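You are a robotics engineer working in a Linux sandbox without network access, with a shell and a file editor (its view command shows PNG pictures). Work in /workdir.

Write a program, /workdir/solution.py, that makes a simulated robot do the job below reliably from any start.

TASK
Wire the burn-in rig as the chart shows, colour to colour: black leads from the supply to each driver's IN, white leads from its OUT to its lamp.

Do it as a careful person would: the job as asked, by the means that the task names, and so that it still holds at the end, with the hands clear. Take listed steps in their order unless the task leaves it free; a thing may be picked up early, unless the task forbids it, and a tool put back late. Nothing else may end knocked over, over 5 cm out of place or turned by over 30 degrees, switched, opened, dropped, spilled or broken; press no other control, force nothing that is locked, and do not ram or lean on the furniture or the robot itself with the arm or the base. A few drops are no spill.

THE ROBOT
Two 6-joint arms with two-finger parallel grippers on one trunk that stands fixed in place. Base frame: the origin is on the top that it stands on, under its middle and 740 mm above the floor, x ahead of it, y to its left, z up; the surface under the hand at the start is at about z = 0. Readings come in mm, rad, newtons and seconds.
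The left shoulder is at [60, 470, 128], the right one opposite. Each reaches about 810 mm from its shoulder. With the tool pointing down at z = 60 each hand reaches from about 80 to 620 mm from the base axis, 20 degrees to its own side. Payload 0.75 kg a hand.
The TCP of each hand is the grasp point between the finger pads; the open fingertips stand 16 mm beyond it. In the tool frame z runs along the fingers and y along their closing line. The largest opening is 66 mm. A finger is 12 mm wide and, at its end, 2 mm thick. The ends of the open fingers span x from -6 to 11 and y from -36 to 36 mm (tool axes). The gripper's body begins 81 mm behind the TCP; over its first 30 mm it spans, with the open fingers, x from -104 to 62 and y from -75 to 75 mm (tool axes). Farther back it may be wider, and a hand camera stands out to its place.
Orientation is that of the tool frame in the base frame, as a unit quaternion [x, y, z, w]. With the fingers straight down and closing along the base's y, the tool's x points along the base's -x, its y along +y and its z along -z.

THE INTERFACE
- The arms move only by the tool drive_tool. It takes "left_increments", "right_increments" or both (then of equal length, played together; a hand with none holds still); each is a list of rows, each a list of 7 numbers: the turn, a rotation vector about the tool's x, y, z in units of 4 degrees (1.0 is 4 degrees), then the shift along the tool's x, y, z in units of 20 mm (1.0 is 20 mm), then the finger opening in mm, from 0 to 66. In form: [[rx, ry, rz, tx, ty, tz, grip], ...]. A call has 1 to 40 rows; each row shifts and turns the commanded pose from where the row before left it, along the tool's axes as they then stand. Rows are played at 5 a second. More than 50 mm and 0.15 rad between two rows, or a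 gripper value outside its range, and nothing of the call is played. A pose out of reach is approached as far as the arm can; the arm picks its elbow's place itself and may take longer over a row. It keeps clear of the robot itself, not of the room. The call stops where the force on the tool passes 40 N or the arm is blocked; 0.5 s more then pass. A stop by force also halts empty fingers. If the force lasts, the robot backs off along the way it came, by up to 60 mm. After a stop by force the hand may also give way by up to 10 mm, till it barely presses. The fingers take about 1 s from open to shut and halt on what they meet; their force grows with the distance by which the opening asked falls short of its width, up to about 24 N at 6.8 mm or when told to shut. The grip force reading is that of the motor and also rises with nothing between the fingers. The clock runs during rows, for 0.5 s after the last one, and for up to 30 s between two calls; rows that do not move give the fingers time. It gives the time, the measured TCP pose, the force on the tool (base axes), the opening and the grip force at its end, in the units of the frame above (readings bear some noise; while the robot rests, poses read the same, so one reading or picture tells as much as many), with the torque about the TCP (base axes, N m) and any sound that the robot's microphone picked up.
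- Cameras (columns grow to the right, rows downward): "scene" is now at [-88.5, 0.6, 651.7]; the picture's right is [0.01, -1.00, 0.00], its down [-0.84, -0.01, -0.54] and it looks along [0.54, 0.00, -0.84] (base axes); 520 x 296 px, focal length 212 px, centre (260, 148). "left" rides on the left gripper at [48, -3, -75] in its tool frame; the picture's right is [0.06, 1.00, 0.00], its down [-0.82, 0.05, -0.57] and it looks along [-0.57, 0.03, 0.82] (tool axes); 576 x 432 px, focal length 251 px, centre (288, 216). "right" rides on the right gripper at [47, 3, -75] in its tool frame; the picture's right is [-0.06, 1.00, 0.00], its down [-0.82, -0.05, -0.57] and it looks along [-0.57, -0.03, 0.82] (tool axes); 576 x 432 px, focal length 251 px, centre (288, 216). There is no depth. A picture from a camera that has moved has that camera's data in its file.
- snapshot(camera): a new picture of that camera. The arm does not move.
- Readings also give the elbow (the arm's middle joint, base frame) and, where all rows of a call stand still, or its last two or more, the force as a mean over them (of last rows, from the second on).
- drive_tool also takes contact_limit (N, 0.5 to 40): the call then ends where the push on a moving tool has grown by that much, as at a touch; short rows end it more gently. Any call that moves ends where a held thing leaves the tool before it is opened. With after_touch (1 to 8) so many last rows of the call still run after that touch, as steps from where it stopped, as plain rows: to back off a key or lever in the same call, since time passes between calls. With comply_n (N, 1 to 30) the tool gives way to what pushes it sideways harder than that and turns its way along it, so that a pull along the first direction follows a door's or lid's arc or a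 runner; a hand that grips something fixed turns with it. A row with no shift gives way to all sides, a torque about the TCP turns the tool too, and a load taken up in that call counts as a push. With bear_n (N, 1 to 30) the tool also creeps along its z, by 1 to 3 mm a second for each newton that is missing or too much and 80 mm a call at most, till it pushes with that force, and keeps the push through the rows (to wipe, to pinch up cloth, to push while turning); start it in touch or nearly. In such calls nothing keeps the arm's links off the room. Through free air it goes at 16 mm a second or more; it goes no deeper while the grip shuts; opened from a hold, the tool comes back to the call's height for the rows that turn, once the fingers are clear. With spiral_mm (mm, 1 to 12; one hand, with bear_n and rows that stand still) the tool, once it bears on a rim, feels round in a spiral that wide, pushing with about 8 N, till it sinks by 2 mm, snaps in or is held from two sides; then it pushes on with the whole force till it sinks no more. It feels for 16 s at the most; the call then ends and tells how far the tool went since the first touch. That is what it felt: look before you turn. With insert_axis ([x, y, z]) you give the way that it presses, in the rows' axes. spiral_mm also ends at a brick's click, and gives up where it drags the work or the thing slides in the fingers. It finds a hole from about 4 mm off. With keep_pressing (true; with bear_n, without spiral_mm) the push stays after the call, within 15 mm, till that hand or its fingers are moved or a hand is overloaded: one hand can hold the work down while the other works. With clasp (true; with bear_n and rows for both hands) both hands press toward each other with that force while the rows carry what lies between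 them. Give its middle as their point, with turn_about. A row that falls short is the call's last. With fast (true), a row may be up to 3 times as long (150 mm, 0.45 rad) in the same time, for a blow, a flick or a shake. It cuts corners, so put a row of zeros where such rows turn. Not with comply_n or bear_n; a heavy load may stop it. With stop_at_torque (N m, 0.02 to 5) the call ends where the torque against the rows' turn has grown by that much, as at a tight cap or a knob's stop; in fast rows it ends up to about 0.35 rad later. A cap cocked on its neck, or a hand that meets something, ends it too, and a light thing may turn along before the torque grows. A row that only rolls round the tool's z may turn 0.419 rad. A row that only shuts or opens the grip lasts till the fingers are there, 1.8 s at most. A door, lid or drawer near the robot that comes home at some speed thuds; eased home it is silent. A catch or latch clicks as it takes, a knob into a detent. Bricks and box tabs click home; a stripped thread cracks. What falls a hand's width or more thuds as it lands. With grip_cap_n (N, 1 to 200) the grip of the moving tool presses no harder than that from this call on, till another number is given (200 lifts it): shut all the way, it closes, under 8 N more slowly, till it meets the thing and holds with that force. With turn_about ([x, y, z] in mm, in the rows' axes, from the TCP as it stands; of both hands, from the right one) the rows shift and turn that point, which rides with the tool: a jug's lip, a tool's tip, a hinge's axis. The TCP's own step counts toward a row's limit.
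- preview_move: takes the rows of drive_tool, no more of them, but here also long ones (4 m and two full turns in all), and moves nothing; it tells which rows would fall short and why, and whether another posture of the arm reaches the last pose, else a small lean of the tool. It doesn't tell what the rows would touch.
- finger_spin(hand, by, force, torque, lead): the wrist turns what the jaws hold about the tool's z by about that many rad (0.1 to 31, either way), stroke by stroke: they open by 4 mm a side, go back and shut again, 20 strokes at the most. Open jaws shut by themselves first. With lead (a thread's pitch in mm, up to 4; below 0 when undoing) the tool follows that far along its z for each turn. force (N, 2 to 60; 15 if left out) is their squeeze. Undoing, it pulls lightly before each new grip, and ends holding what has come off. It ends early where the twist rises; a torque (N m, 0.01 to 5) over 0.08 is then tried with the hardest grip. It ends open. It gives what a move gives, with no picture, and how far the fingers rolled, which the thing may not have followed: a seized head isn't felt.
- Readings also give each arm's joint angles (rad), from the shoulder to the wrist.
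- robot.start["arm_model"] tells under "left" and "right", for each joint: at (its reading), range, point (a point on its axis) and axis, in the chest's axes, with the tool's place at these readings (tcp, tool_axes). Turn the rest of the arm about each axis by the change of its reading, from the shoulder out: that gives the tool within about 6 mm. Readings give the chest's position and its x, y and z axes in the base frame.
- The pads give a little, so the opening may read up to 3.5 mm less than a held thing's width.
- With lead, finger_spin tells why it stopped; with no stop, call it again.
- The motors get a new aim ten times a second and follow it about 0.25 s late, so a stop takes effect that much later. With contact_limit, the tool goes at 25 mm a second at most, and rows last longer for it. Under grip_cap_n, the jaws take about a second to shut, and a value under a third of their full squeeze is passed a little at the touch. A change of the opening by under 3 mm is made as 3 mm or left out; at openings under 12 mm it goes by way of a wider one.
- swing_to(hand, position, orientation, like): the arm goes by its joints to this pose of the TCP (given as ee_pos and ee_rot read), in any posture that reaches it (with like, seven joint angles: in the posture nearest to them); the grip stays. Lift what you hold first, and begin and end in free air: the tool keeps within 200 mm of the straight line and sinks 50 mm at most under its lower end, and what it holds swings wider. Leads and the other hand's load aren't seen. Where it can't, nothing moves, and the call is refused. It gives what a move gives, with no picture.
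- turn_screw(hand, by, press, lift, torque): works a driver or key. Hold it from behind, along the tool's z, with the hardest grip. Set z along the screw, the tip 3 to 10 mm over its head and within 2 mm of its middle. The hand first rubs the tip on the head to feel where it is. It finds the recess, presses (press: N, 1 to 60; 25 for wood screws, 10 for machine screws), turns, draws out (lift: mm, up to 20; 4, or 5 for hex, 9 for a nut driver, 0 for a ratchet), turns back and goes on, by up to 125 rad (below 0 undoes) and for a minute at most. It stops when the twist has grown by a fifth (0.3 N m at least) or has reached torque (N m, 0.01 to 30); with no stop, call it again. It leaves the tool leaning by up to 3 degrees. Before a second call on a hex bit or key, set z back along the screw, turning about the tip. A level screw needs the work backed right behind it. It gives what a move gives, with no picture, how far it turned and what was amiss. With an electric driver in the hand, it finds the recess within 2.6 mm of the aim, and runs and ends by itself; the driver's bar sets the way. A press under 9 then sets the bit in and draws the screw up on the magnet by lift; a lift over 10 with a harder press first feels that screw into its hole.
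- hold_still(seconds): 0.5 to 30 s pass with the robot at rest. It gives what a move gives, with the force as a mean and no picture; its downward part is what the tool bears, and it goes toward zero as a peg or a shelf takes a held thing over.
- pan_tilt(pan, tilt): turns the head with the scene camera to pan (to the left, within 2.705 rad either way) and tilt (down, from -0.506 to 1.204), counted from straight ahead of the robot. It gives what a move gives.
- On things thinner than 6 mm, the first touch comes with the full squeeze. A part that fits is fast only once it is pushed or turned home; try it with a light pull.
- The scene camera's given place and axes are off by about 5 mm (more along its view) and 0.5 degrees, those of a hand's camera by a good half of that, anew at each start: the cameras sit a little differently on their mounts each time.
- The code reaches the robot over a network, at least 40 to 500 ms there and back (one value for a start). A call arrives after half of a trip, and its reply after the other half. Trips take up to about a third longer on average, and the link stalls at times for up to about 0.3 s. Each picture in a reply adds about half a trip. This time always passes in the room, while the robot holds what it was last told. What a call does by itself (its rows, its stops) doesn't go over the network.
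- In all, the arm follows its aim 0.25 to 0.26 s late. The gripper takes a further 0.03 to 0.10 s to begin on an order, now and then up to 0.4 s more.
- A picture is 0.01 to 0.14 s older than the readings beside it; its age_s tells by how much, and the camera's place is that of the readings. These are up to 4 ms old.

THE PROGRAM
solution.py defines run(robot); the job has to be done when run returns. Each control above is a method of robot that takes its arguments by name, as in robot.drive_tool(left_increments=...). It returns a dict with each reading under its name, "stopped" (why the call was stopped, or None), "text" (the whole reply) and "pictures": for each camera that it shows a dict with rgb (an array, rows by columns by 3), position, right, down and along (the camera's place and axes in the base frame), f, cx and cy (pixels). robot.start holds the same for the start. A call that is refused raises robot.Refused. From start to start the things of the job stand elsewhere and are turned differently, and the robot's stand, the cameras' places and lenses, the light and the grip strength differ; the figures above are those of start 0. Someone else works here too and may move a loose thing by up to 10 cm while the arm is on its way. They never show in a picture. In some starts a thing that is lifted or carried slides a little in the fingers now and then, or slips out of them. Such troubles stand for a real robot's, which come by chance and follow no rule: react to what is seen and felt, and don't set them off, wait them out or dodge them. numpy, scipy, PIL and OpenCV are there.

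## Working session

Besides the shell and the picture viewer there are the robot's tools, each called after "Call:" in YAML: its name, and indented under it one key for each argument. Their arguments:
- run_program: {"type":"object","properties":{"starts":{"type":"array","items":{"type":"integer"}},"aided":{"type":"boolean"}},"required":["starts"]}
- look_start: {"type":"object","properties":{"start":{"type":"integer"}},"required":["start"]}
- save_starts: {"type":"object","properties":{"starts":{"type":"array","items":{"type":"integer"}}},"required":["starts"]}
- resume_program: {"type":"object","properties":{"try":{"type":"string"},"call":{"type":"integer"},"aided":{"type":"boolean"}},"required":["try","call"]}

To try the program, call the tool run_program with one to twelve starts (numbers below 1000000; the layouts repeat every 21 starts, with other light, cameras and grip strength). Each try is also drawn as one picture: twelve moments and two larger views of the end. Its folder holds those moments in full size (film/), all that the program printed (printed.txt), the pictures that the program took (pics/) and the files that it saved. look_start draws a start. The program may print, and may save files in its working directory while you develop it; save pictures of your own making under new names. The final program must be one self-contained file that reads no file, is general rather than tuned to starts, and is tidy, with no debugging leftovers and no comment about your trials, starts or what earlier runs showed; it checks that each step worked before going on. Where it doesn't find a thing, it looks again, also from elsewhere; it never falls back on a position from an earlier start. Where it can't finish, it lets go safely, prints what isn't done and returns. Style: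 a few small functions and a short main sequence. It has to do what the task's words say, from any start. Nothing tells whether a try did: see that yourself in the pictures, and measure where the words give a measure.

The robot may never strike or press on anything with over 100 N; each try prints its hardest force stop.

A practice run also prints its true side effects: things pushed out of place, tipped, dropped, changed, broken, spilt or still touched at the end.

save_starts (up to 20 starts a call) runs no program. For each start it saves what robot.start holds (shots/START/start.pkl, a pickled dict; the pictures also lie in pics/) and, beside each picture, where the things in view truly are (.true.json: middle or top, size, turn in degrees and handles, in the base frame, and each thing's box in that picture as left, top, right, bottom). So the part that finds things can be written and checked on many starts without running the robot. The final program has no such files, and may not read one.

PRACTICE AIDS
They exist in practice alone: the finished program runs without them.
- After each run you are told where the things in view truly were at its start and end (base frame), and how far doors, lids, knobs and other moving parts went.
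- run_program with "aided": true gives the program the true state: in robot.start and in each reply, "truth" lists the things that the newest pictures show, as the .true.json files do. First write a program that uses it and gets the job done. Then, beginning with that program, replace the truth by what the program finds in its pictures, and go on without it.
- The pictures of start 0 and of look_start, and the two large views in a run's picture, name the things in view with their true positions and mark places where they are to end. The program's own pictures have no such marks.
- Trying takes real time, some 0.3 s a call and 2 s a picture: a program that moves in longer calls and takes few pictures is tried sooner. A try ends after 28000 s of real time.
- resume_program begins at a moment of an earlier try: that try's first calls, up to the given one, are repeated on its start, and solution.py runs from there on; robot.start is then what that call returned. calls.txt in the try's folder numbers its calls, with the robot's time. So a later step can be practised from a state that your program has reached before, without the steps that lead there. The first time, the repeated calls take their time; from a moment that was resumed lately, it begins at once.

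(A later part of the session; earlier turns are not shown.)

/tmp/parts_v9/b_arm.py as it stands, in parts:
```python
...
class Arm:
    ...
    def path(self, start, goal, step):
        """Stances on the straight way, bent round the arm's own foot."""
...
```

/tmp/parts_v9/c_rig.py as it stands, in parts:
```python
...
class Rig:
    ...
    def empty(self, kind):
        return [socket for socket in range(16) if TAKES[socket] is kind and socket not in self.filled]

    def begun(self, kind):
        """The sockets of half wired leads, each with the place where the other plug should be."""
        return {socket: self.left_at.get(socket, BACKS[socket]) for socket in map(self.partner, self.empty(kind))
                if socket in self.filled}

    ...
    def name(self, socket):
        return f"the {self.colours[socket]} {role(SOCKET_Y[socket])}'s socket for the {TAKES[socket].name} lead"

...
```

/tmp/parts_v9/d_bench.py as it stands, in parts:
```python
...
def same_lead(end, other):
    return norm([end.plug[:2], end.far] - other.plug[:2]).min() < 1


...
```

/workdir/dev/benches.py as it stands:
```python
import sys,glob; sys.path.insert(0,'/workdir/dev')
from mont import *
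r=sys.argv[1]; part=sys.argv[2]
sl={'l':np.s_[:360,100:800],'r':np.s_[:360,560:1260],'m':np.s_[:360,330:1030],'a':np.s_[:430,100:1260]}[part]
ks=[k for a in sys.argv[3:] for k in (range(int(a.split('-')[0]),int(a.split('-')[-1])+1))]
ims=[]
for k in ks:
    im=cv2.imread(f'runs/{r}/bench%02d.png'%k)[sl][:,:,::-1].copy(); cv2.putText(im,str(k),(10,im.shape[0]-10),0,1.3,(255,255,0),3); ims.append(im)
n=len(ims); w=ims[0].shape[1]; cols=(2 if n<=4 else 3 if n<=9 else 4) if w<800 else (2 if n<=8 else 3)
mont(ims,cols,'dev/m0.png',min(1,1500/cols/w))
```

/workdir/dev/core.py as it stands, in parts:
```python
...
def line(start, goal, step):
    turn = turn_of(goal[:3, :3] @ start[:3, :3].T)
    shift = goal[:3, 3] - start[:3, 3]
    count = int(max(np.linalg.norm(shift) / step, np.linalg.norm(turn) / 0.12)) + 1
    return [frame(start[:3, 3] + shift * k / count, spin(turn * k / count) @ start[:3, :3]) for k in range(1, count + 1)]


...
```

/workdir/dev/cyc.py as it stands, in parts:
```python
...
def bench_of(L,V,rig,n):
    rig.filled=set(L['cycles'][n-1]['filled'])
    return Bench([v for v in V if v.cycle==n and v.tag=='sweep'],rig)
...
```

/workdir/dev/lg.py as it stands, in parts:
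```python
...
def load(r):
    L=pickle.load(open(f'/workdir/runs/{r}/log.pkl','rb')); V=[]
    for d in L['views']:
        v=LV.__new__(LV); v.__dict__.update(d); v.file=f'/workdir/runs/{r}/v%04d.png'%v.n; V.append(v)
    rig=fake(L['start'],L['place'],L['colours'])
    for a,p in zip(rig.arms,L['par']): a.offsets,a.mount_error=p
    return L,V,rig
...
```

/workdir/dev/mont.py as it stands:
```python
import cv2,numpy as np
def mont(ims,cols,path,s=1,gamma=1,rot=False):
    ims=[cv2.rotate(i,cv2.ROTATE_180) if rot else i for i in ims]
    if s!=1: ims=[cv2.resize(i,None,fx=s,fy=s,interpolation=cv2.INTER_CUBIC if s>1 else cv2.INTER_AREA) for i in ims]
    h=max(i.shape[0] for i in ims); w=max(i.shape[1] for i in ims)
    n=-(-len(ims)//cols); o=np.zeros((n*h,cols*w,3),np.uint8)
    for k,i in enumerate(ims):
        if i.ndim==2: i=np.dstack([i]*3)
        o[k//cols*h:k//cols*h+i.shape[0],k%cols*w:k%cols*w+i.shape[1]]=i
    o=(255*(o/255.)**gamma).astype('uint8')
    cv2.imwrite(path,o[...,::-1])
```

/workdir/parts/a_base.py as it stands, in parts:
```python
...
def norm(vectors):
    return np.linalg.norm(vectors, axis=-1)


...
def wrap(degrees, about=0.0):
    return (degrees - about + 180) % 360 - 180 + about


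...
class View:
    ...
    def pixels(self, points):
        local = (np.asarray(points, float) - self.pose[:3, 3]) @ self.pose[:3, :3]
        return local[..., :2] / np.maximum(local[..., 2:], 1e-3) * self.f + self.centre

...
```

```bash
cd /workdir; python3 dev/benches.py 039_start94 l 4-15; sed -n '/== cycle 59 /,/== cycle 62 /p' runs/039_start94/fine.txt | grep -v "sweep\|leads" | cut -c1-170 | tail -90
```

```text
== cycle 59 filled 14 t 5985.3 call 3587 real 3019
     6008.7 park l [-178.9  370.4  299.7   -0.2    0.3   -0.2] 65.8 [-3.4, 1.2, -7.5]  
     6032.6 park r [-166.6 -469.5  299.     0.1   -0.1    0.2] 65.8 [-4.7, -2.4, -6.3]  
  job l white cable [-351.3   82.    30.1] lean 0.0 -> shift [-297.9  -52.7   45.4    0. ]
     6041.7 look_closely l [-351.8   82.9   98.9   30.3   -0.1    0.1] 65.8 [-0.2, 7.7, 0.7]  
   close [ 0.5 -0.8  0. ] crowding 0.00
     6043.4 take_hold l [-353.2   80.8   89.8   30.3    0.2   -0.1] 13.7 [-0.8, -1.1, 4.0]  
     6045.2 take_hold l [-352.5   80.8   32.6   30.    -0.3   -0. ] 13.7 [-0.4, -2.6, 4.3]  
     6047.4 take_hold l [-352.7   80.2   17.6   30.     0.    -0.2] 14.2 [0.4, 0.4, 18.2]  
     6048.7 take_hold l [-352.8   80.4   17.7   30.1   -0.    -0.1] 13.7 [1.1, -0.9, -0.6]  
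     6050.9 take_hold l [-352.9   80.3   17.7   30.1   -0.    -0.1] 7.2 [0.1, -2.9, -0.2]  
     6052.1 take_hold l [-352.7   79.8   17.6   30.    -0.1   -0.4] 7.9 [0.2, 3.0, 15.3]  
     6053.3 take_hold l [-352.7   79.8   17.7   29.9   -0.1   -0.3] 7.7 [-0.3, -0.9, 2.1]  
     6055.5 take_hold l [-352.6   79.9   17.7   29.9   -0.2   -0.4] 5.3 [0.4, -2.8, 1.0]  
   held 5.3 off [-0.  -0.3  2.4 -0.3 -0.2 -0.4]
     6059.8 do l [-294.   -50.7   17.4   45.9    0.4    0.1] 5.3 [2.1, -0.5, 13.8]  
     6061.8 let_go l [-292.6  -52.5   17.5   46.     0.2   -0.4] 13.9 [2.8, -0.5, 9.7]  
     6063.8 let_go l [-296.1  -51.7  100.3   46.2    0.6    0.1] 14.4 [1.0, 0.9, -5.9]  
     6067.6 park l [-178.9  371.9  299.5   -0.     0.    -0.3] 66.0 [-5.1, 0.7, -6.1]  
     6068.6 anchor l [-178.7  372.   299.5   -0.     0.    -0.3] 66.0 [-0.5, 0.3, 2.8]  
== cycle 60 filled 14 t 6068.6 call 3642 real 3058
     6092.0 park l [-178.7  370.2  300.     0.1   -0.1   -0.2] 66.0 [-3.9, 1.2, -6.3]  
     6115.9 park r [-165.9 -468.7  299.6    0.2   -0.1    0.2] 65.8 [-4.3, -2.7, -6.8]  
  job r white plug [-297.2  -49.1  236.5] lean 0.0 -> shift [-356.2 -287.4  238.7    0. ]
     6126.9 look_closely r [-297.5  -50.7   97.7  236.8    0.4    0.2] 65.8 [0.1, -7.3, -0.7]  
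   close [2.2 1.1 0. ] crowding 0.00
     6128.7 take_hold r [-293.3  -46.5   87.9  236.9   -0.    -0. ] 23.5 [-0.9, -9.4, -0.1]  
     6130.5 take_hold r [-295.3  -46.6   32.9  236.3   -0.    -0. ] 23.5 [0.4, 1.7, 3.5]  
     6131.7 take_hold r [-294.   -46.9   33.3  236.9    0.1   -0. ] 23.5 [-1.8, -4.3, -1.3]  
     6133.9 take_hold r [-293.7  -46.8   16.1  236.2   -0.2   -0.2] 23.5 [1.1, 0.8, 3.3]  
     6135.1 take_hold r [-294.   -46.7   15.7  236.4   -0.2   -0.2] 23.5 [-1.2, 0.4, -0.6]  
     6137.3 take_hold r [-294.1  -46.7   15.8  236.4   -0.1   -0.3] 13.0 [0.3, 1.4, 0.8]  
   held 13.0 off [-0.1 -0.3 -1.2 -0.1 -0.1 -0.3]
     6142.8 do r [-355.5 -286.8   19.9  238.8   -0.5   -0.2] 13.0 [-0.8, -0.1, 5.1] pop, pop 
  heard pop, pop do
     6144.8 let_go r [-355.4 -287.2   19.4  238.8   -0.5   -0.2] 24.0 [-0.4, 0.4, 4.3]  
     6146.8 let_go r [-357.7 -287.4  107.2  239.2   -1.2   -0.7] 24.0 [-0.3, 1.6, -6.0]  
     6155.0 park r [-165.  -469.1  299.8    0.     0.3    0.3] 66.0 [-4.7, -0.1, -6.5]  
     6156.0 anchor r [-164.8 -469.1  299.8   -0.2    0.1    0.3] 66.0 [0.9, 0.1, 2.3]  
     6158.8 inspect l [-65.1 404.   95.   -0.3  -0.    0.2] 66.0 [0.3, -2.0, 3.5]  
     6161.7 inspect l [-66.6 249.3  94.6   0.3  -0.1  -0.1] 66.0 [-6.9, 3.8, -1.5]  
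     6164.0 inspect l [-65.3 207.8  94.6   0.1   0.2  -0.1] 66.0 [-6.4, 5.3, -2.0]  
     6166.4 inspect l [-66.6 117.9  93.5   0.2  -0.1   0.1] 66.0 [-6.6, 7.8, -1.2]  
     6168.7 inspect l [-65.6  62.4  92.6   0.2  -0.    0.4] 66.0 [-5.5, 10.1, -1.8]  
     6171.1 inspect l [-65.9  21.   92.    0.4  -0.3   0.4] 66.0 [-8.0, 10.5, -2.0]  
     6173.4 inspect l [-65.6 -20.7  92.3   0.1  -0.3   0.3] 66.0 [-7.9, 12.5, -3.2]  
     6177.7 park l [-181.9  371.6  302.7    0.     0.8   -0.1] 66.0 [1.3, -0.8, -4.9]  
     6181.9 inspect r [-65.7 -64.1  91.2   0.1  -0.   -0.5] 66.0 [-8.7, -12.8, -2.0]  
     6184.2 inspect r [ -65.7 -117.6   88.8   -0.3   -0.5   -0.4] 66.0 [8.0, 13.0, -0.3]  
     6186.6 inspect r [ -64.9 -159.7   89.8    0.3   -0.3   -0.5] 66.0 [7.1, 9.7, -0.4]  
     6188.8 inspect r [ -66.6 -207.8   91.6    0.1   -0.1   -0.2] 66.0 [6.7, 8.8, -0.7]  
     6191.1 inspect r [ -66.  -250.1   93.2    0.     0.     0.1] 66.0 [4.2, 5.3, -3.9]  
     6193.4 inspect r [ -65.8 -319.8   95.4    0.1    0.3    0.2] 66.0 [7.2, 5.9, -0.2]  
     6195.9 inspect r [ -64.9 -402.6   94.6   -0.1    0.3    0.2] 66.0 [7.2, 2.8, -0.3]  
     6198.8 park r [-169.  -471.5  301.7    0.1    0.7    0.2] 66.0 [1.1, 2.1, -4.1]  
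   inspected 12
== cycle 61 filled 12 t 6177.7 call 3718 real 3119
     6222.6 park l [-179.9  370.6  299.6    0.1    0.1   -0.3] 66.0 [-3.9, 2.6, -6.8]  
     6246.2 park r [-167.6 -469.4  300.4    0.1    0.1    0.3] 66.0 [-4.6, -1.9, -5.8]  
  no way l [-71.2 226.8  70.   35.1   0.  -22. ] [-168.9  440.7   20.7   97.     0.   -11. ]
  no way l [-71.2 226.8  70.   35.1   0.  -22. ] [-169.7  442.4   20.7   67.     0.   -11. ]
  job l white plug [-66.1 223.1  35.1] lean -22.0 -> shift [-167.3  439.7  127.   -11. ]
     6253.9 look_closely l [-66.5 224.2  99.8  35.1   0.1   0. ] 66.0 [-5.5, 4.1, 0.2]  
   close [-2.7  0.5  0. ] crowding 0.00
     6256.3 take_hold l [-74.8 227.7  92.3  35.    0.1 -22.5] 24.0 [6.9, -4.8, -0.3]  
     6258.1 take_hold l [-74.1 227.2  36.5  35.2   0.1 -22.1] 24.0 [0.2, 0.5, 5.0]  
     6260.4 take_hold l [-73.7 227.3  20.7  35.   -0.  -22.1] 24.2 [-2.9, 1.8, 14.1]  
     6261.6 take_hold l [-73.7 227.4  20.6  35.2  -0.1 -22.1] 24.0 [0.3, -0.7, 0.6]  
     6263.7 take_hold l [-72.9 227.2  21.4  35.4   0.1 -22.2] 14.6 [3.2, -0.3, 3.7]  
   held 14.6 off [ 1.  -0.1  2.6  0.3  0.1 -0.2]
     6269.2 do l [-165.7  441.3   23.8  127.5   -0.4  -11.7] 13.0 [-8.2, 0.2, 22.3]  
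     6271.2 let_go l [-167.3  440.9   20.5  127.4   -0.3  -11.5] 24.0 [0.1, -0.4, 5.3]  
     6273.2 let_go l [-173.   438.5  107.4  127.2   -0.9  -12.3] 24.0 [2.4, 0.6, -6.7]  
     6278.1 park l [-178.8  371.3  299.4   -0.2    0.2   -0.1] 66.0 [-4.3, 0.9, -5.8]  
     6279.1 anchor l [-178.8  371.3  299.5   -0.4    0.2   -0.1] 66.0 [0.5, -0.6, 2.4]  
== cycle 62 filled 12 t 6279.1 call 3765 real 3155
```

View /workdir/dev/m0.png

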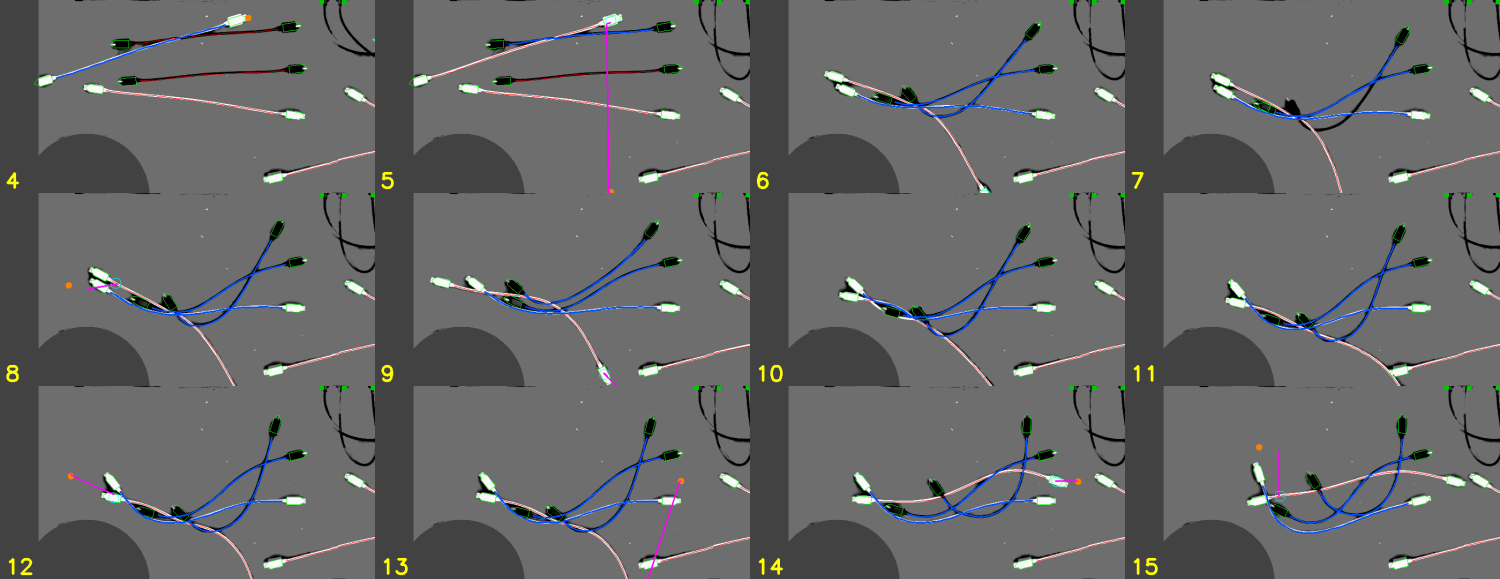

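```bash
cd /workdir; sed -n '1,/== cycle 6 /p' runs/039_start94/detail.txt | grep -v "leads\|no way" | cut -c1-170; sed -n '/== cycle 5 /,/== cycle 6 /p' runs/039_start94/fine.txt | grep -v "sweep" | cut -c1-150; cat dev/cyc.py | head -50; cat dev/opt.py | head -40
```

```text
== cycle 1 filled 0 t 46.7 call 46 real 50
  pile black [-134.9  -40.2] on white [-179.3  -85.7]
  pile black [-51.8  38.6] on white [-39.9 140.3]
  pile white [-39.9 140.3] on black [-51.8  38.6]
  job r black plug [-96.3 -56.5  79.6] lean 0.0 -> -21 [-75 -21   0  15]
   close [-0.1 -0.3  3.8] crowding 0.00
   held 13.0 off [ 1.3  0.8  4.1 -0.3  0.4 -0.3]
   in hand [-0.9  0.  15.1] -> [-1.8 -0.6 15.7] pitch 1 gap 13.0 hole [ 0.   0.4 -0.2]
   felt 5.3
   press True 10.2 [4.4, 6.8, 1.5]
== cycle 2 filled 1 t 107.5 call 114 real 149
  pile black [-135.4  -40.1] on white [-180.1 -426.5]
  pile black [-83.5 353.5] on white [-39.6 139.9]
  pile white [-39.6 139.9] on black [-83.5 353.5]
  job r black plug [-136.6 -268.6  -94.4] lean 0.0 -> -207 [ -75 -207    0    0]
   close [-1.4 -0.8 -2.2] crowding 0.10
   held 13.0 off [ 0.6  0.2 -0.  -0.  -0.2  0.3]
   in hand [-2.4 -0.  13.5] -> [-2.7 -0.8 13.8] pitch 1 gap 13.0 hole [ 0.  -0.3  0.2]
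   felt 2.9
   press True 8.7 [1.5, 1.8, -7.3]
== cycle 3 filled 2 t 224.9 call 182 real 232
  pile black [-205.4 -342. ] on white [-179.9 -426.4]
  pile black [-52.   39.1] on white [-39.9 140.4]
  job r black plug [-135.4  -40.2   82.7] lean 0.0 -> -63 [-75 -63   0   0]
   close [0.6 0.2 0.8] crowding 0.00
   held 13.0 off [ 1.   0.5  1.8 -0.  -0.1 -0.2]
   in hand [-1.4  0.  12.8] -> [-2.2 -0.8 14. ] pitch 1 gap 13.0 hole [0.  0.  0.1]
   felt 4.9
   press True 10.2 [3.1, 4.6, 0.4]
== cycle 4 filled 3 t 340.4 call 248 real 311
  pile black [-51.9  38.8] on white [-151.9  495.3]
  job r black plug [-189.2 -291.7 -107.2] lean 0.0 -> -117 [ -75 -117    0    0]
   close [-0.8  1.8 -2.2] crowding 0.00
   held 13.0 off [-0.4 -0.6  0.7 -0.1 -0.3  0. ]
   in hand [-1.4  0.  11.7] -> [-2.5 -0.9 12.9] pitch 1 gap 13.0 hole [ 0. -0.  0.]
   felt 5.2
   press True 9.4 [-5.4, -8.0, -5.6]
== cycle 5 filled 4 t 454.7 call 308 real 389
  pile white [-151.9  495.3] on black [-52.   39.1]
  job l white plug [-39.8 139.9 -70.8] lean 12.0 -> shift [-360.2  142.5 -120.3    6. ]
   close [-1.2  1.2 -3. ] crowding 0.09
   held 13.0 off [ 0.3 -0.   0.1 -0.4 -0.1  0.2]
== cycle 6 filled 4 t 623.8 call 355 real 434
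== cycle 5 filled 4 t 454.7 call 308 real 389
     562.5 park l [-180.   370.8  298.5    0.1    0.    -0.2] 66.0 [-4.3, 2.8, -5.9]  
     586.6 park r [-167.  -468.6  300.2    0.     0.3    0.2] 66.0 [-5.1, -2.1, -7.1]  
  leads black 4 []
  leads white 8 []
  pile white [-151.9  495.3] on black [-52.   39.1]
  job l white plug [-39.8 139.9 -70.8] lean 12.0 -> shift [-360.2  142.5 -120.3    6. ]
     595.9 look_closely l [-40.  141.1  96.2 -71.2  -0.3   0.3] 66.0 [-6.7, 6.6, -0.1]  
   close [-1.2  1.2 -3. ] crowding 0.09
     598.0 take_hold l [-45.  143.6  87.  -73.9   0.   11.9] 24.5 [8.4, -6.8, -0.3]  
     599.8 take_hold l [-45.6 143.6  36.  -74.1   0.1  12. ] 24.5 [1.0, -1.0, 3.9]  
     601.0 take_hold l [-45.7 143.2  35.4 -73.7   0.1  12. ] 24.5 [-4.4, 5.3, -0.5]  
     602.2 take_hold l [-45.2 142.6  37.  -73.9  -0.2  11.9] 24.5 [-3.3, 3.4, -1.5]  
     604.4 take_hold l [-44.1 142.3  21.1 -74.2  -0.2  12.3] 24.5 [0.9, -1.9, 5.7]  
     605.6 take_hold l [-44.2 142.4  20.9 -74.2  -0.1  12.2] 24.5 [0.1, -1.4, 0.9]  
     607.8 take_hold l [-44.4 142.1  21.  -74.2  -0.1  12.2] 13.0 [-0.1, -0.5, 0.0]  
   held 13.0 off [ 0.3 -0.   0.1 -0.4 -0.1  0.2]
     614.0 do l [-360.8  140.8   21.6 -120.5    0.3    6.2] 13.0 [0.4, 1.1, 12.2]  
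     616.0 let_go l [-360.7  141.8   20.1 -120.6    0.1    6.2] 24.0 [0.2, -0.4, 4.5]  
     618.0 let_go l [-366.1  143.7  106.1 -120.7    0.5    6.4] 24.0 [0.2, -1.8, -5.8]  
     622.6 park l [-180.3  372.1  299.4   -0.     0.2   -0.3] 65.5 [-4.3, -0.3, -7.0]  
     623.8 anchor l [-180.2  372.2  299.6   -0.     0.2   -0.3] 65.5 [0.0, 0.3, 1.9]  
== cycle 6 filled 4 t 623.8 call 355 real 434
"""Replays the perception and the choice of a logged cycle: cyc.py RUN CYCLE..."""
from lg import *
def bench_of(L,V,rig,n):
    rig.filled=set(L['cycles'][n-1]['filled'])
    return Bench([v for v in V if v.cycle==n and v.tag=='sweep'],rig)
if __name__=='__main__':
    L,V,rig=load(sys.argv[1]); ims=[]
    for n in map(int,sys.argv[2:]):
        b=bench_of(L,V,rig,n); ends=[]
        for k in(BLACK,WHITE):
            if rig.empty(k):
                print(n,k.name,'plugs',[(round(s,2),p) for s,p in b.plugs(k)])
                es=b.leads(k,rig.begun(k)); ends+=es
                for e in es: print('   ',e.plug,e.far,e.socket)
        ims.append(draw(b,ends))
    mont(ims,1,'dev/m0.png',1 if len(ims)<3 else .7)
"""Lists the planner's options in a logged cycle: opt.py RUN CYCLE... [-n N]"""
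from lg import *
from cyc import bench_of
import re
Arm.gets_through=lambda *a:True
def logged(r,n):
    t=open(f'runs/{r}/detail.txt').read().split('== cycle ')[n]
    return [np.array(re.findall(r'-?[\d.]+',l),float).reshape(2,2) for l in t.split('\n') if l.startswith('  pile')]
L_V=lambda x:x[1]
def state(r,n,LVR):
    L,V,rig=LVR; b=bench_of(L,V,rig,n)
    ends=[e for k in(BLACK,WHITE) if rig.empty(k) for e in b.leads(k,rig.begun(k))[:len(rig.empty(k))]]
    near=lambda p:min(ends,key=lambda e:norm(e.plug[:2]-p))
    VA=[v for v in L_V(LVR) if v.cycle==n and v.tag=='views_across']
    def across(rig,spot):
        d=sorted(VA,key=lambda v:norm(v.tool[:2,3]-spot[:2]))
        pairs=[(a,c) for a,c in zip(VA[::2],VA[1::2]) if norm((a.tool[:2,3]+c.tool[:2,3])/2-spot[:2])<70]
        return list(pairs[0]) if pairs else []
    jobs.__globals__['views_across']=across
    return rig,b,ends,list(find_piles(rig,b,ends))
if __name__=='__main__':
    r=sys.argv[1]; LVR=load(r); ims=[]; N=int(sys.argv[sys.argv.index('-n')+1]) if '-n' in sys.argv else 5
    for n in map(int,sys.argv[2:sys.argv.index('-n')] if '-n' in sys.argv else sys.argv[2:]):
        rig,b,ends,piles=state(r,n,LVR); print('cycle',n,[(u.plug[:2].round(),l.plug[:2].round()) for u,l,_ in piles])
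        opts=[(c,e,o) for e in ends for c,o in Choice(rig,b,e,ends,piles,[]).options()]; k=0
        for c,e,o in sorted(opts,key=lambda o:o[0]):
            j=next(iter(o),None)
            if j is None: continue
            print('  %5.1f'%c,e.plug.round(),*js(j)[:3],js(j)[7],j.leaves.round())
            if k==0: ims.append(draw(b,ends,j)[:440,100:-100])
            k+=1
            if k>=N: break
    mont(ims,2 if len(ims)<9 else 3,'dev/m0.png',0.62 if len(ims)<9 else .43)
```

```bash
cd /workdir; cat dev/lg.py; cat > dev/x1.py <<'E'
from lg import *
L,V,rig=load('039_start94')
ims=[]
P=np.array([-72,245,4.])
for v in V:
    if v.cycle in (4,5) and v.tag=='sweep' and v.side=='left':
        p=v.pixels(P)
        if 40<p[0]<536 and 40<p[1]<330:
            x,y=p.astype(int); c=v.rgb[y-40:y+40,x-40:x+40]; print(v.cycle,v.n,p)
            ims.append(cv2.resize(c[:,:,::-1],None,fx=4,fy=4,interpolation=cv2.INTER_CUBIC))
mont(ims,4,'dev/m0.png',1)
E
python3 dev/x1.py
```

```text
import sys; sys.path.insert(0,'/workdir/dev')
from offline import *
class LV(View):
    def __getattr__(s,n):
        if n!='rgb': raise AttributeError(n)
        return cv2.imread(s.file)[:,:,::-1].copy()
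def load(r):
    L=pickle.load(open(f'/workdir/runs/{r}/log.pkl','rb')); V=[]
    for d in L['views']:
        v=LV.__new__(LV); v.__dict__.update(d); v.file=f'/workdir/runs/{r}/v%04d.png'%v.n; V.append(v)
    rig=fake(L['start'],L['place'],L['colours'])
    for a,p in zip(rig.arms,L['par']): a.offsets,a.mount_error=p
    return L,V,rig
def overlay(v,kind,P,S=4,R=(34,64),c=None):
    c=v.pixels(P[:3,3] if c is None else c).astype(int); o=c-R
    im=cv2.resize(cv2.getRectSubPix(v.rgb,(2*R[0],2*R[1]),(c[0]-.5,c[1]-.5)),None,fx=S,fy=S,interpolation=cv2.INTER_CUBIC)
    im=(255*(im/255.)**.6).astype('uint8')
    pts,_=plug_edges(kind,OUTLINE,carry(np.linalg.inv(P),v.pose[:3,3]),True)
    for p in (v.pixels(carry(P,pts.reshape(-1,3)))-o+.5)*S-.5: cv2.circle(im,tuple(np.round(p).astype(int).tolist()),1,(255,0,0),-1)
    for p in (v.pixels(carry(P,[[kind.tip,0,0]]))-o+.5)*S-.5: cv2.circle(im,tuple(np.round(p).astype(int).tolist()),2,(0,0,255),-1)
    return im[::-1,::-1]
def true_plug(v,rig,near):
    W=rig.arms[0].base
    return min([t for t in v.truth if 'plug' in t['name']],key=lambda t:norm(carry(W,t['centre'])-near))
4 72 [415.3 113.9]
4 73 [393.1 195.9]
4 74 [378.8 260.7]
4 75 [369.4 319.7]
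5 89 [414.9 113.7]
5 90 [394.7 196.4]
5 91 [380.8 260.3]
5 92 [370.  317.8]
```

View /workdir/dev/m0.png

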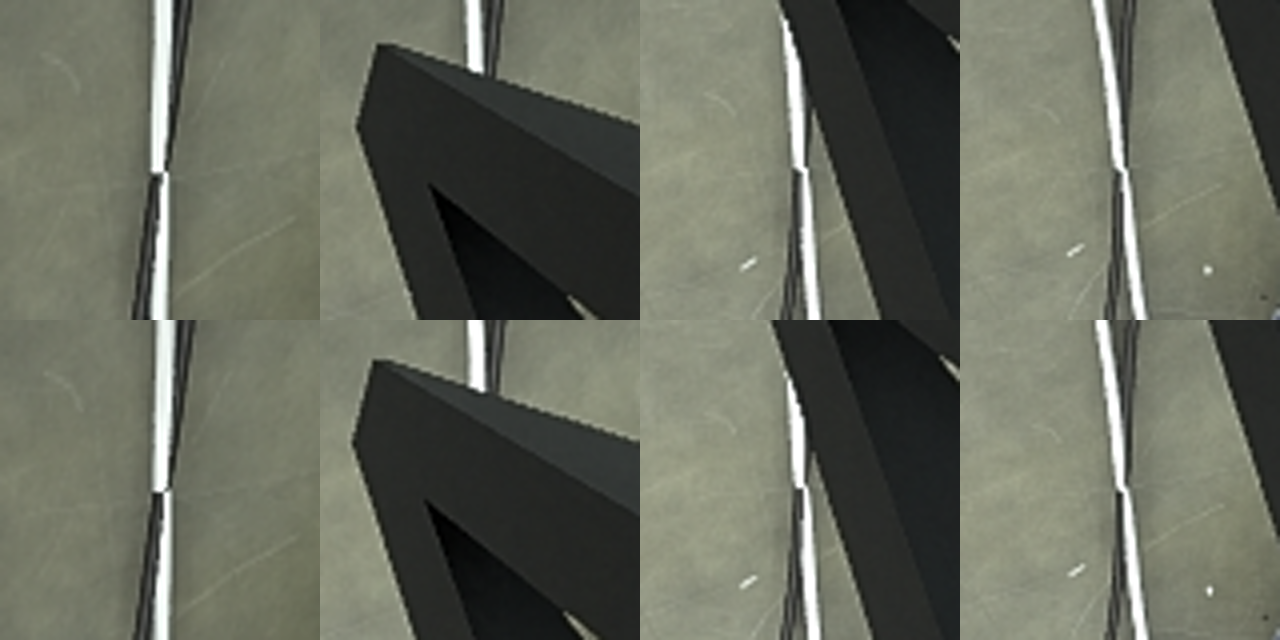

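```bash
cd /workdir; cat > dev/x2.py <<'E'
from opt import *
import glob,os
for r in sorted(glob.glob('runs/03[89]_*')):
    r=os.path.basename(r); LVR=load(r); L,V,rig=LVR
    for n in (1,2,3,4,5):
        b=bench_of(L,V,rig,n)
        ends=[e for k in(BLACK,WHITE) if rig.empty(k) for e in b.leads(k,rig.begun(k))[:len(rig.empty(k))]]
        leads = [end for count, end in enumerate(ends) if end.socket is None and not any(same_lead(end, other) for other in ends[:count])]
        for pair in combinations(leads, 2):
            lines = [np.linspace(line[:-1], line[1:], 5, axis=1).reshape(-1, 2) for line in map(line_of, pair)]
            apart = norm(lines[0][:, None] - lines[1]); place = lines[0][apart.min(1).argmin()]
            if apart.min()>4: continue
            h = [end.course[norm(end.course[:, :2] - place).argmin(), 2] for end in pair]
            lev=[3 * b.at(b.shows[end.kind], line[norm(line - place) < 12]).min() for end, line in zip(pair, lines)]
            print(r,n,pair[0].kind.name[0],pair[1].kind.name[0],place.round(),'ang %.0f'%abs(wrap(2*(h[0]-h[1]))/2),'run',(apart.min(1)<6).sum(),'min %.1f'%apart.min(),np.round(lev,1),flush=True)
E
timeout 570 python3 dev/x2.py
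```

```text
038_start70 1 b w [-160. -179.] ang 44 run 9 min 0.5 [0. 3.]
038_start70 1 b w [-135. -219.] ang 41 run 9 min 0.3 [2.2 0. ]
038_start70 2 b w [-160. -180.] ang 44 run 9 min 0.7 [0. 3.]
038_start70 2 b w [-135. -219.] ang 41 run 9 min 0.4 [2.5 0. ]
038_start70 3 b w [-159. -178.] ang 40 run 9 min 1.0 [0. 3.]
038_start70 3 b w [-135. -221.] ang 41 run 9 min 0.9 [2.6 0. ]
038_start70 4 b w [-160. -180.] ang 40 run 9 min 0.8 [0. 3.]
038_start70 4 b w [-135. -219.] ang 40 run 9 min 0.8 [2.8 0. ]
038_start70 5 b w [-160. -177.] ang 40 run 9 min 0.7 [0. 3.]
038_start70 5 b w [-135. -221.] ang 41 run 10 min 0.9 [2.9 0. ]
038_start72 1 b b [ -77. -242.] ang 48 run 8 min 0.7 [3.  2.8]
038_start72 1 b w [-159.  299.] ang 23 run 13 min 0.7 [2.8 0. ]
038_start72 1 b w [-129. -310.] ang 40 run 9 min 1.1 [2.8 0. ]
038_start72 2 b b [ -76. -244.] ang 51 run 8 min 0.9 [3. 3.]
038_start72 2 b w [-128. -309.] ang 43 run 8 min 1.0 [2.9 0. ]
038_start72 2 b w [-298.   41.] ang 21 run 19 min 0.9 [2.9 0. ]
038_start72 3 b b [ -77. -243.] ang 47 run 9 min 0.8 [3. 3.]
038_start72 3 b w [-129. -311.] ang 42 run 9 min 0.6 [2.7 0. ]
038_start72 3 b w [-299.   40.] ang 23 run 21 min 0.5 [2.9 0. ]
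038_start72 4 b b [ -75. -242.] ang 51 run 9 min 0.3 [3. 3.]
038_start72 4 b w [-129. -311.] ang 42 run 9 min 0.9 [3. 0.]
038_start72 4 b w [-298.   41.] ang 22 run 18 min 0.9 [2.9 0. ]
038_start72 5 b w [-129. -310.] ang 46 run 9 min 1.1 [2.8 0. ]
038_start72 5 b w [-298.   41.] ang 24 run 16 min 1.2 [3. 0.]
038_start72 5 b w [-211.  -84.] ang 48 run 9 min 1.1 [0.6 0. ]
038_start73 1 b w [-184. -222.] ang 60 run 7 min 0.8 [2.9 0. ]
038_start73 1 b w [-72. 246.] ang 13 run 38 min 0.6 [0.  1.7]
038_start73 2 b w [-184. -222.] ang 57 run 7 min 0.8 [2.9 0. ]
038_start73 2 b w [-72. 245.] ang 14 run 37 min 0.3 [0.  2.5]
038_start73 3 b w [-184. -222.] ang 57 run 7 min 1.1 [3. 0.]
038_start73 3 b w [-72. 247.] ang 11 run 35 min 0.4 [0.  2.2]
038_start73 4 b w [-72. 245.] ang 14 run 42 min 1.2 [0.  2.7]
038_start73 5 b w [-72. 246.] ang 12 run 40 min 0.7 [0.  1.7]
038_start75 1 b b [ -75. -197.] ang 28 run 13 min 1.2 [3. 3.]
038_start75 1 b w [ -92. -263.] ang 62 run 6 min 1.1 [2.8 0. ]
038_start75 2 b b [ -76. -201.] ang 27 run 14 min 0.1 [3. 3.]
038_start75 2 b w [ -91. -261.] ang 66 run 8 min 1.1 [3. 0.]
038_start76 1 w w [-281. -119.] ang 45 run 9 min 1.0 [2.7 3. ]
038_start76 2 w w [-282. -119.] ang 51 run 8 min 1.0 [2.9 2.9]
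038_start76 3 w w [-282. -119.] ang 50 run 8 min 0.8 [2.9 2.9]
038_start76 4 b b [-185.   64.] ang 69 run 6 min 0.5 [3. 3.]
038_start76 4 b w [-281.  112.] ang 79 run 5 min 1.4 [2.9 0. ]
038_start76 4 w w [-282. -119.] ang 46 run 9 min 1.2 [1.8 3. ]
038_start76 5 w w [-281. -117.] ang 50 run 8 min 0.8 [1.9 2.9]
038_start77 1 b b [ -60. -288.] ang 19 run 19 min 0.7 [3. 3.]
038_start77 1 w w [-207. -182.] ang 42 run 9 min 0.9 [3.  2.9]
038_start77 1 w w [-268.  115.] ang 35 run 12 min 1.2 [3.  2.9]
038_start77 2 b b [-89. 255.] ang 45 run 9 min 0.3 [3. 3.]
038_start77 2 b b [ -58. -280.] ang 17 run 21 min 0.1 [3. 3.]
038_start77 2 w w [-267.  116.] ang 31 run 13 min 0.9 [3.  2.8]
038_start77 2 w w [-207. -182.] ang 45 run 8 min 0.9 [3. 3.]
038_start77 3 b b [-89. 253.] ang 45 run 8 min 1.0 [3. 3.]
038_start77 3 b b [ -59. -284.] ang 14 run 22 min 0.3 [3. 3.]
038_start77 3 w w [-267.  113.] ang 31 run 11 min 0.4 [3.  2.5]
038_start77 4 b b [-89. 255.] ang 43 run 9 min 0.5 [3. 3.]
038_start77 4 b b [ -58. -281.] ang 17 run 20 min 0.3 [3. 3.]
038_start77 4 w w [-267.  116.] ang 31 run 12 min 0.7 [3.  2.6]
038_start77 5 b b [-89. 255.] ang 44 run 9 min 0.2 [3. 3.]
038_start77 5 b b [ -58. -282.] ang 19 run 20 min 1.1 [3. 3.]
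038_start77 5 w w [-267.  116.] ang 33 run 12 min 0.1 [3.  2.9]
038_start79 1 b b [-65. 203.] ang 49 run 9 min 0.7 [2.5 3. ]
038_start79 1 b w [ -58. -260.] ang 30 run 10 min 0.5 [2.7 0. ]
038_start79 1 b w [ -89. -350.] ang 21 run 16 min 0.7 [3. 0.]
038_start79 1 w w [-294.  211.] ang 42 run 8 min 0.9 [3. 3.]
038_start79 2 b b [-64. 203.] ang 49 run 8 min 0.6 [2.8 2.9]
038_start79 2 b w [ -91. -354.] ang 21 run 18 min 1.1 [2.9 0. ]
038_start79 2 b w [-161. -172.] ang 53 run 8 min 0.9 [2.9 0. ]
038_start79 2 w w [-294.  213.] ang 45 run 8 min 1.1 [3. 3.]
038_start79 3 b w [-187. -274.] ang 54 run 7 min 0.8 [2.7 0. ]
038_start79 3 b b [-65. 206.] ang 44 run 7 min 0.9 [2.8 2.9]
038_start79 3 b w [-162. -170.] ang 49 run 8 min 0.8 [3. 0.]
038_start79 3 w w [-294.  211.] ang 45 run 7 min 1.0 [3. 3.]
038_start79 4 b b [-64. 201.] ang 53 run 8 min 1.3 [2.9 3. ]
038_start79 4 b w [-187. -275.] ang 51 run 7 min 1.2 [3. 0.]
038_start79 4 b w [-161. -172.] ang 53 run 8 min 1.1 [3. 0.]
038_start79 4 w w [-294.  211.] ang 43 run 9 min 0.3 [3.  2.9]
038_start79 5 b b [-64. 204.] ang 52 run 9 min 1.0 [2.7 3. ]
038_start79 5 b w [-188. -273.] ang 47 run 7 min 0.7 [3. 0.]
038_start79 5 w w [-294.  211.] ang 48 run 8 min 0.3 [3.  2.9]
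038_start81 1 b b [-105.  221.] ang 34 run 10 min 0.6 [3. 3.]
038_start81 1 b b [ -63. -206.] ang 35 run 10 min 1.0 [3. 3.]
038_start81 2 b b [-104.  222.] ang 40 run 8 min 0.4 [3. 3.]
038_start81 2 b b [-116. -345.] ang 57 run 7 min 1.0 [3. 3.]
038_start81 3 b w [-210.   88.] ang 44 run 9 min 1.1 [3. 0.]
038_start81 3 b w [-234.  117.] ang 43 run 9 min 1.0 [2.7 0. ]
038_start81 3 b b [-115. -343.] ang 58 run 6 min 1.5 [3. 3.]
038_start81 4 b w [-211.   90.] ang 43 run 8 min 1.1 [1.7 0. ]
038_start81 4 b w [-234.  116.] ang 42 run 9 min 1.2 [2.7 0. ]
038_start81 4 b b [-115. -345.] ang 56 run 6 min 2.1 [3. 3.]
038_start81 5 b w [-210.   88.] ang 44 run 9 min 1.2 [2.5 0. ]
038_start81 5 b w [-234.  117.] ang 44 run 9 min 0.5 [2.4 0. ]
038_start81 5 b b [-116. -342.] ang 62 run 8 min 1.3 [3. 3.]
038_start82 1 b w [-61. 378.] ang 32 run 10 min 0.7 [2.6 0. ]
038_start82 1 b w [-36. 294.] ang 20 run 18 min 1.2 [2.9 0. ]
038_start82 2 b w [-148.  233.] ang 87 run 3 min 1.1 [3. 0.]
038_start82 2 b w [-48. 238.] ang 69 run 6 min 0.6 [3. 0.]
038_start82 3 b w [-147.  233.] ang 87 run 4 min 2.3 [3. 0.]
038_start82 3 b w [-48. 236.] ang 66 run 6 min 1.1 [2.9 0. ]
038_start82 4 b b [-195.   94.] ang 23 run 18 min 1.1 [3. 3.]
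038_start82 4 b w [-148.  233.] ang 85 run 3 min 1.6 [3. 0.]
038_start82 5 b b [-182.  141.] ang 16 run 51 min 0.8 [3.  2.9]
038_start82 5 b w [-149.  233.] ang 85 run 3 min 1.6 [3. 0.]
038_start84 1 w w [-315.  -29.] ang 19 run 18 min 0.9 [3.  2.2]
038_start84 2 w w [-316.  -26.] ang 16 run 22 min 0.8 [3.  2.7]
038_start84 3 b b [-157.  163.] ang 51 run 8 min 0.9 [3.  2.9]
038_start84 3 w w [-316.  -26.] ang 15 run 20 min 0.9 [3.  2.7]
038_start84 4 w w [-314.  -31.] ang 19 run 22 min 0.6 [3.  2.7]
038_start84 5 w w [-315.  -28.] ang 15 run 21 min 0.6 [3.  2.7]
038_start94 1 b w [-184. -222.] ang 57 run 6 min 0.3 [3. 0.]
038_start94 1 b w [-72. 245.] ang 11 run 43 min 0.9 [0.  2.3]
038_start94 2 b w [-184. -223.] ang 57 run 8 min 1.3 [3. 0.]
038_start94 2 b w [-71. 242.] ang 11 run 48 min 0.9 [0.  0.8]
038_start94 3 b w [-183. -222.] ang 58 run 7 min 1.0 [2.9 0. ]
038_start94 3 b w [-72. 248.] ang 18 run 32 min 0.9 [0.  1.3]
038_start94 4 b w [-206. -137.] ang 26 run 14 min 0.4 [3. 0.]
038_start94 4 b w [-71. 243.] ang 15 run 46 min 0.4 [0.  2.5]
038_start94 5 b b [-144.  159.] ang 35 run 9 min 1.0 [3. 3.]
038_start94 5 b w [-216.   48.] ang 16 run 18 min 0.6 [1.8 0. ]
038_start94 5 b w [-204. -136.] ang 25 run 16 min 0.3 [3. 0.]
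038_start95 5 b b [-186.  -70.] ang 67 run 6 min 1.1 [3. 3.]
038_start95 5 b w [-251. -114.] ang 61 run 7 min 1.6 [0. 0.]
039_start42 1 w w [-316.  -29.] ang 15 run 23 min 1.1 [3. 3.]
039_start42 2 w w [-317.  -24.] ang 15 run 23 min 0.8 [3.  2.9]
039_start42 3 b b [-165.  168.] ang 46 run 7 min 0.7 [3.  2.9]
039_start42 3 w w [-317.  -24.] ang 15 run 20 min 0.2 [3.  2.8]
039_start42 4 w w [-316.  -24.] ang 15 run 23 min 0.9 [3.  2.9]
039_start42 5 w w [-316.  -26.] ang 16 run 21 min 0.3 [3.  2.3]
039_start64 1 b w [-66. -76.] ang 28 run 11 min 0.6 [0. 3.]
039_start66 1 b b [-95. 144.] ang 34 run 12 min 1.2 [2.7 3. ]
039_start66 1 b w [-66. 215.] ang 39 run 9 min 0.4 [2.7 0. ]
039_start66 2 b w [-226.  -18.] ang 42 run 8 min 0.8 [3. 0.]
039_start66 3 b w [-228.  -20.] ang 38 run 10 min 1.1 [2.8 0. ]
039_start66 4 b w [-226.  -17.] ang 39 run 10 min 1.2 [1.6 0. ]
039_start66 5 b w [-227.  -18.] ang 36 run 9 min 0.2 [2.3 0. ]
039_start68 1 b w [-140. -307.] ang 24 run 14 min 1.3 [2.8 0. ]
039_start68 4 b w [-268.  130.] ang 67 run 6 min 1.0 [3. 0.]
039_start68 5 b w [-268.  129.] ang 66 run 6 min 1.2 [2.6 0. ]
039_start69 1 b w [-163. -188.] ang 35 run 10 min 0.7 [0. 3.]
039_start69 2 b w [-163. -188.] ang 35 run 10 min 0.5 [0. 3.]
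039_start69 3 b w [-162. -188.] ang 35 run 10 min 0.9 [0. 3.]
039_start69 4 b b [-113.  134.] ang 59 run 6 min 0.8 [3. 3.]
039_start69 4 b w [-161. -186.] ang 38 run 10 min 1.0 [0. 3.]
039_start69 5 b w [-161. -189.] ang 38 run 10 min 1.0 [0. 3.]
039_start71 1 b w [ -92. -107.] ang 37 run 9 min 1.1 [0. 3.]
039_start71 2 w w [-168. -319.] ang 48 run 9 min 0.7 [3. 3.]
039_start71 3 w w [-169. -316.] ang 50 run 7 min 0.4 [3. 3.]
039_start71 4 w w [-168. -319.] ang 50 run 8 min 0.7 [3. 3.]
039_start71 5 w w [-168. -319.] ang 52 run 7 min 1.2 [3. 3.]
039_start72 1 b b [ -76. -243.] ang 52 run 8 min 0.8 [3. 3.]
039_start72 1 b w [-159.  296.] ang 27 run 13 min 0.9 [2.5 0. ]
039_start72 1 b w [-128. -311.] ang 44 run 9 min 0.7 [3. 0.]
039_start72 2 b b [ -76. -243.] ang 51 run 9 min 0.0 [2.9 3. ]
039_start72 2 b w [-129. -312.] ang 35 run 10 min 0.9 [3. 0.]
039_start72 2 b w [-296.   47.] ang 19 run 17 min 0.6 [2.8 0. ]
039_start72 3 b b [ -76. -240.] ang 52 run 8 min 1.3 [3. 3.]
039_start72 3 b w [-128. -310.] ang 39 run 9 min 0.8 [3. 0.]
039_start72 3 b w [-297.   47.] ang 21 run 16 min 0.3 [3. 0.]
039_start72 4 b b [ -76. -243.] ang 47 run 8 min 1.0 [3. 3.]
039_start72 4 b w [-128. -311.] ang 43 run 9 min 0.8 [2.5 0. ]
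039_start72 4 b w [-297.   47.] ang 22 run 16 min 0.3 [3. 0.]
039_start72 5 b w [-129. -311.] ang 50 run 9 min 0.8 [2.9 0. ]
039_start72 5 b w [-212.  -85.] ang 46 run 7 min 0.8 [1.1 0. ]
039_start72 5 b w [-296.   47.] ang 21 run 19 min 0.8 [2.9 0. ]
039_start76 1 w w [-282. -121.] ang 45 run 8 min 1.2 [3. 3.]
039_start76 2 w w [-282. -119.] ang 50 run 9 min 0.6 [2.6 3. ]
039_start76 3 w w [-281. -119.] ang 51 run 9 min 0.5 [2.6 3. ]
039_start76 4 b b [-186.   66.] ang 74 run 6 min 1.4 [3. 3.]
039_start76 4 b w [-279.  111.] ang 79 run 5 min 1.2 [2.8 0. ]
039_start76 4 w w [-281. -120.] ang 49 run 8 min 0.4 [2.9 3. ]
039_start76 5 w w [-281. -119.] ang 49 run 8 min 1.3 [2.9 3. ]
039_start79 1 b b [-64. 202.] ang 49 run 8 min 0.6 [3. 3.]
039_start79 1 b w [ -58. -259.] ang 31 run 10 min 1.0 [2.9 0. ]
039_start79 1 b w [ -89. -350.] ang 22 run 14 min 0.5 [3. 0.]
039_start79 1 w w [-294.  213.] ang 41 run 9 min 0.4 [3.  2.8]
039_start79 2 b b [-64. 203.] ang 45 run 9 min 1.0 [2.7 3. ]
039_start79 2 b w [ -90. -351.] ang 16 run 17 min 1.0 [3. 0.]
039_start79 2 b w [-161. -171.] ang 50 run 8 min 1.2 [3. 0.]
039_start79 2 w w [-294.  212.] ang 45 run 8 min 1.1 [3. 3.]
039_start79 3 b w [ -90. -350.] ang 21 run 17 min 0.3 [3. 0.]
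039_start79 3 b w [-160. -172.] ang 57 run 8 min 1.3 [3. 0.]
039_start79 3 w w [-294.  212.] ang 47 run 8 min 1.1 [3. 3.]
039_start79 4 b w [ -90. -351.] ang 20 run 16 min 1.0 [3. 0.]
039_start79 4 b w [-162. -170.] ang 50 run 8 min 1.1 [3. 0.]
039_start79 4 w w [-294.  212.] ang 47 run 8 min 0.9 [3.  2.9]
039_start79 5 b w [ -90. -350.] ang 19 run 15 min 0.7 [3. 0.]
039_start79 5 b w [-162. -169.] ang 50 run 7 min 0.8 [2.8 0. ]
039_start79 5 w w [-293.  211.] ang 43 run 8 min 0.3 [3. 3.]
039_start81 1 b b [-105.  222.] ang 35 run 10 min 0.8 [3. 3.]
039_start81 1 b b [ -60. -203.] ang 32 run 11 min 0.6 [3. 3.]
039_start81 2 b b [-105.  222.] ang 35 run 12 min 0.7 [3. 3.]
039_start81 2 b b [-114. -344.] ang 57 run 7 min 1.0 [3. 3.]
039_start81 3 b w [-211.   89.] ang 45 run 9 min 1.0 [2.8 0. ]
039_start81 3 b w [-235.  118.] ang 40 run 9 min 0.4 [2.4 0. ]
039_start81 3 b b [-113. -345.] ang 55 run 7 min 1.3 [3. 3.]
039_start81 4 b w [-211.   88.] ang 42 run 9 min 1.0 [2.8 0. ]
039_start81 4 b w [-235.  117.] ang 42 run 8 min 0.9 [2.6 0. ]
039_start81 4 b b [-113. -346.] ang 54 run 6 min 1.4 [3. 3.]
039_start81 5 b b [-114. -345.] ang 57 run 7 min 1.6 [3. 3.]
039_start81 5 b w [-210.   87.] ang 46 run 7 min 1.2 [2.7 0. ]
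039_start81 5 b w [-234.  115.] ang 39 run 10 min 0.8 [2.4 0. ]
039_start84 1 w w [-318.  -22.] ang 15 run 21 min 0.9 [3.  2.8]
039_start84 2 w w [-316.  -28.] ang 17 run 18 min 0.2 [3. 3.]
039_start84 3 b b [-150.  173.] ang 60 run 8 min 0.2 [3. 3.]
039_start84 3 w w [-316.  -26.] ang 17 run 20 min 0.2 [3.  2.3]
039_start84 4 w w [-316.  -26.] ang 16 run 22 min 0.7 [3. 3.]
039_start84 5 w w [-315.  -27.] ang 17 run 22 min 0.2 [3.  2.3]
039_start94 1 b w [-184. -222.] ang 58 run 7 min 1.2 [3. 0.]
039_start94 1 b w [-72. 244.] ang 13 run 42 min 0.6 [0.  1.5]
039_start94 2 b w [-183. -222.] ang 57 run 7 min 1.1 [3. 0.]
039_start94 2 b w [-72. 245.] ang 19 run 50 min 0.9 [0. 2.]
039_start94 3 b w [-183. -221.] ang 56 run 7 min 0.9 [3. 0.]
039_start94 3 b w [-72. 245.] ang 14 run 42 min 0.1 [0.  1.6]
039_start94 4 b w [-72. 245.] ang 10 run 38 min 1.2 [0. 2.]
039_start94 5 b w [-72. 245.] ang 11 run 37 min 1.0 [0.  2.2]
```

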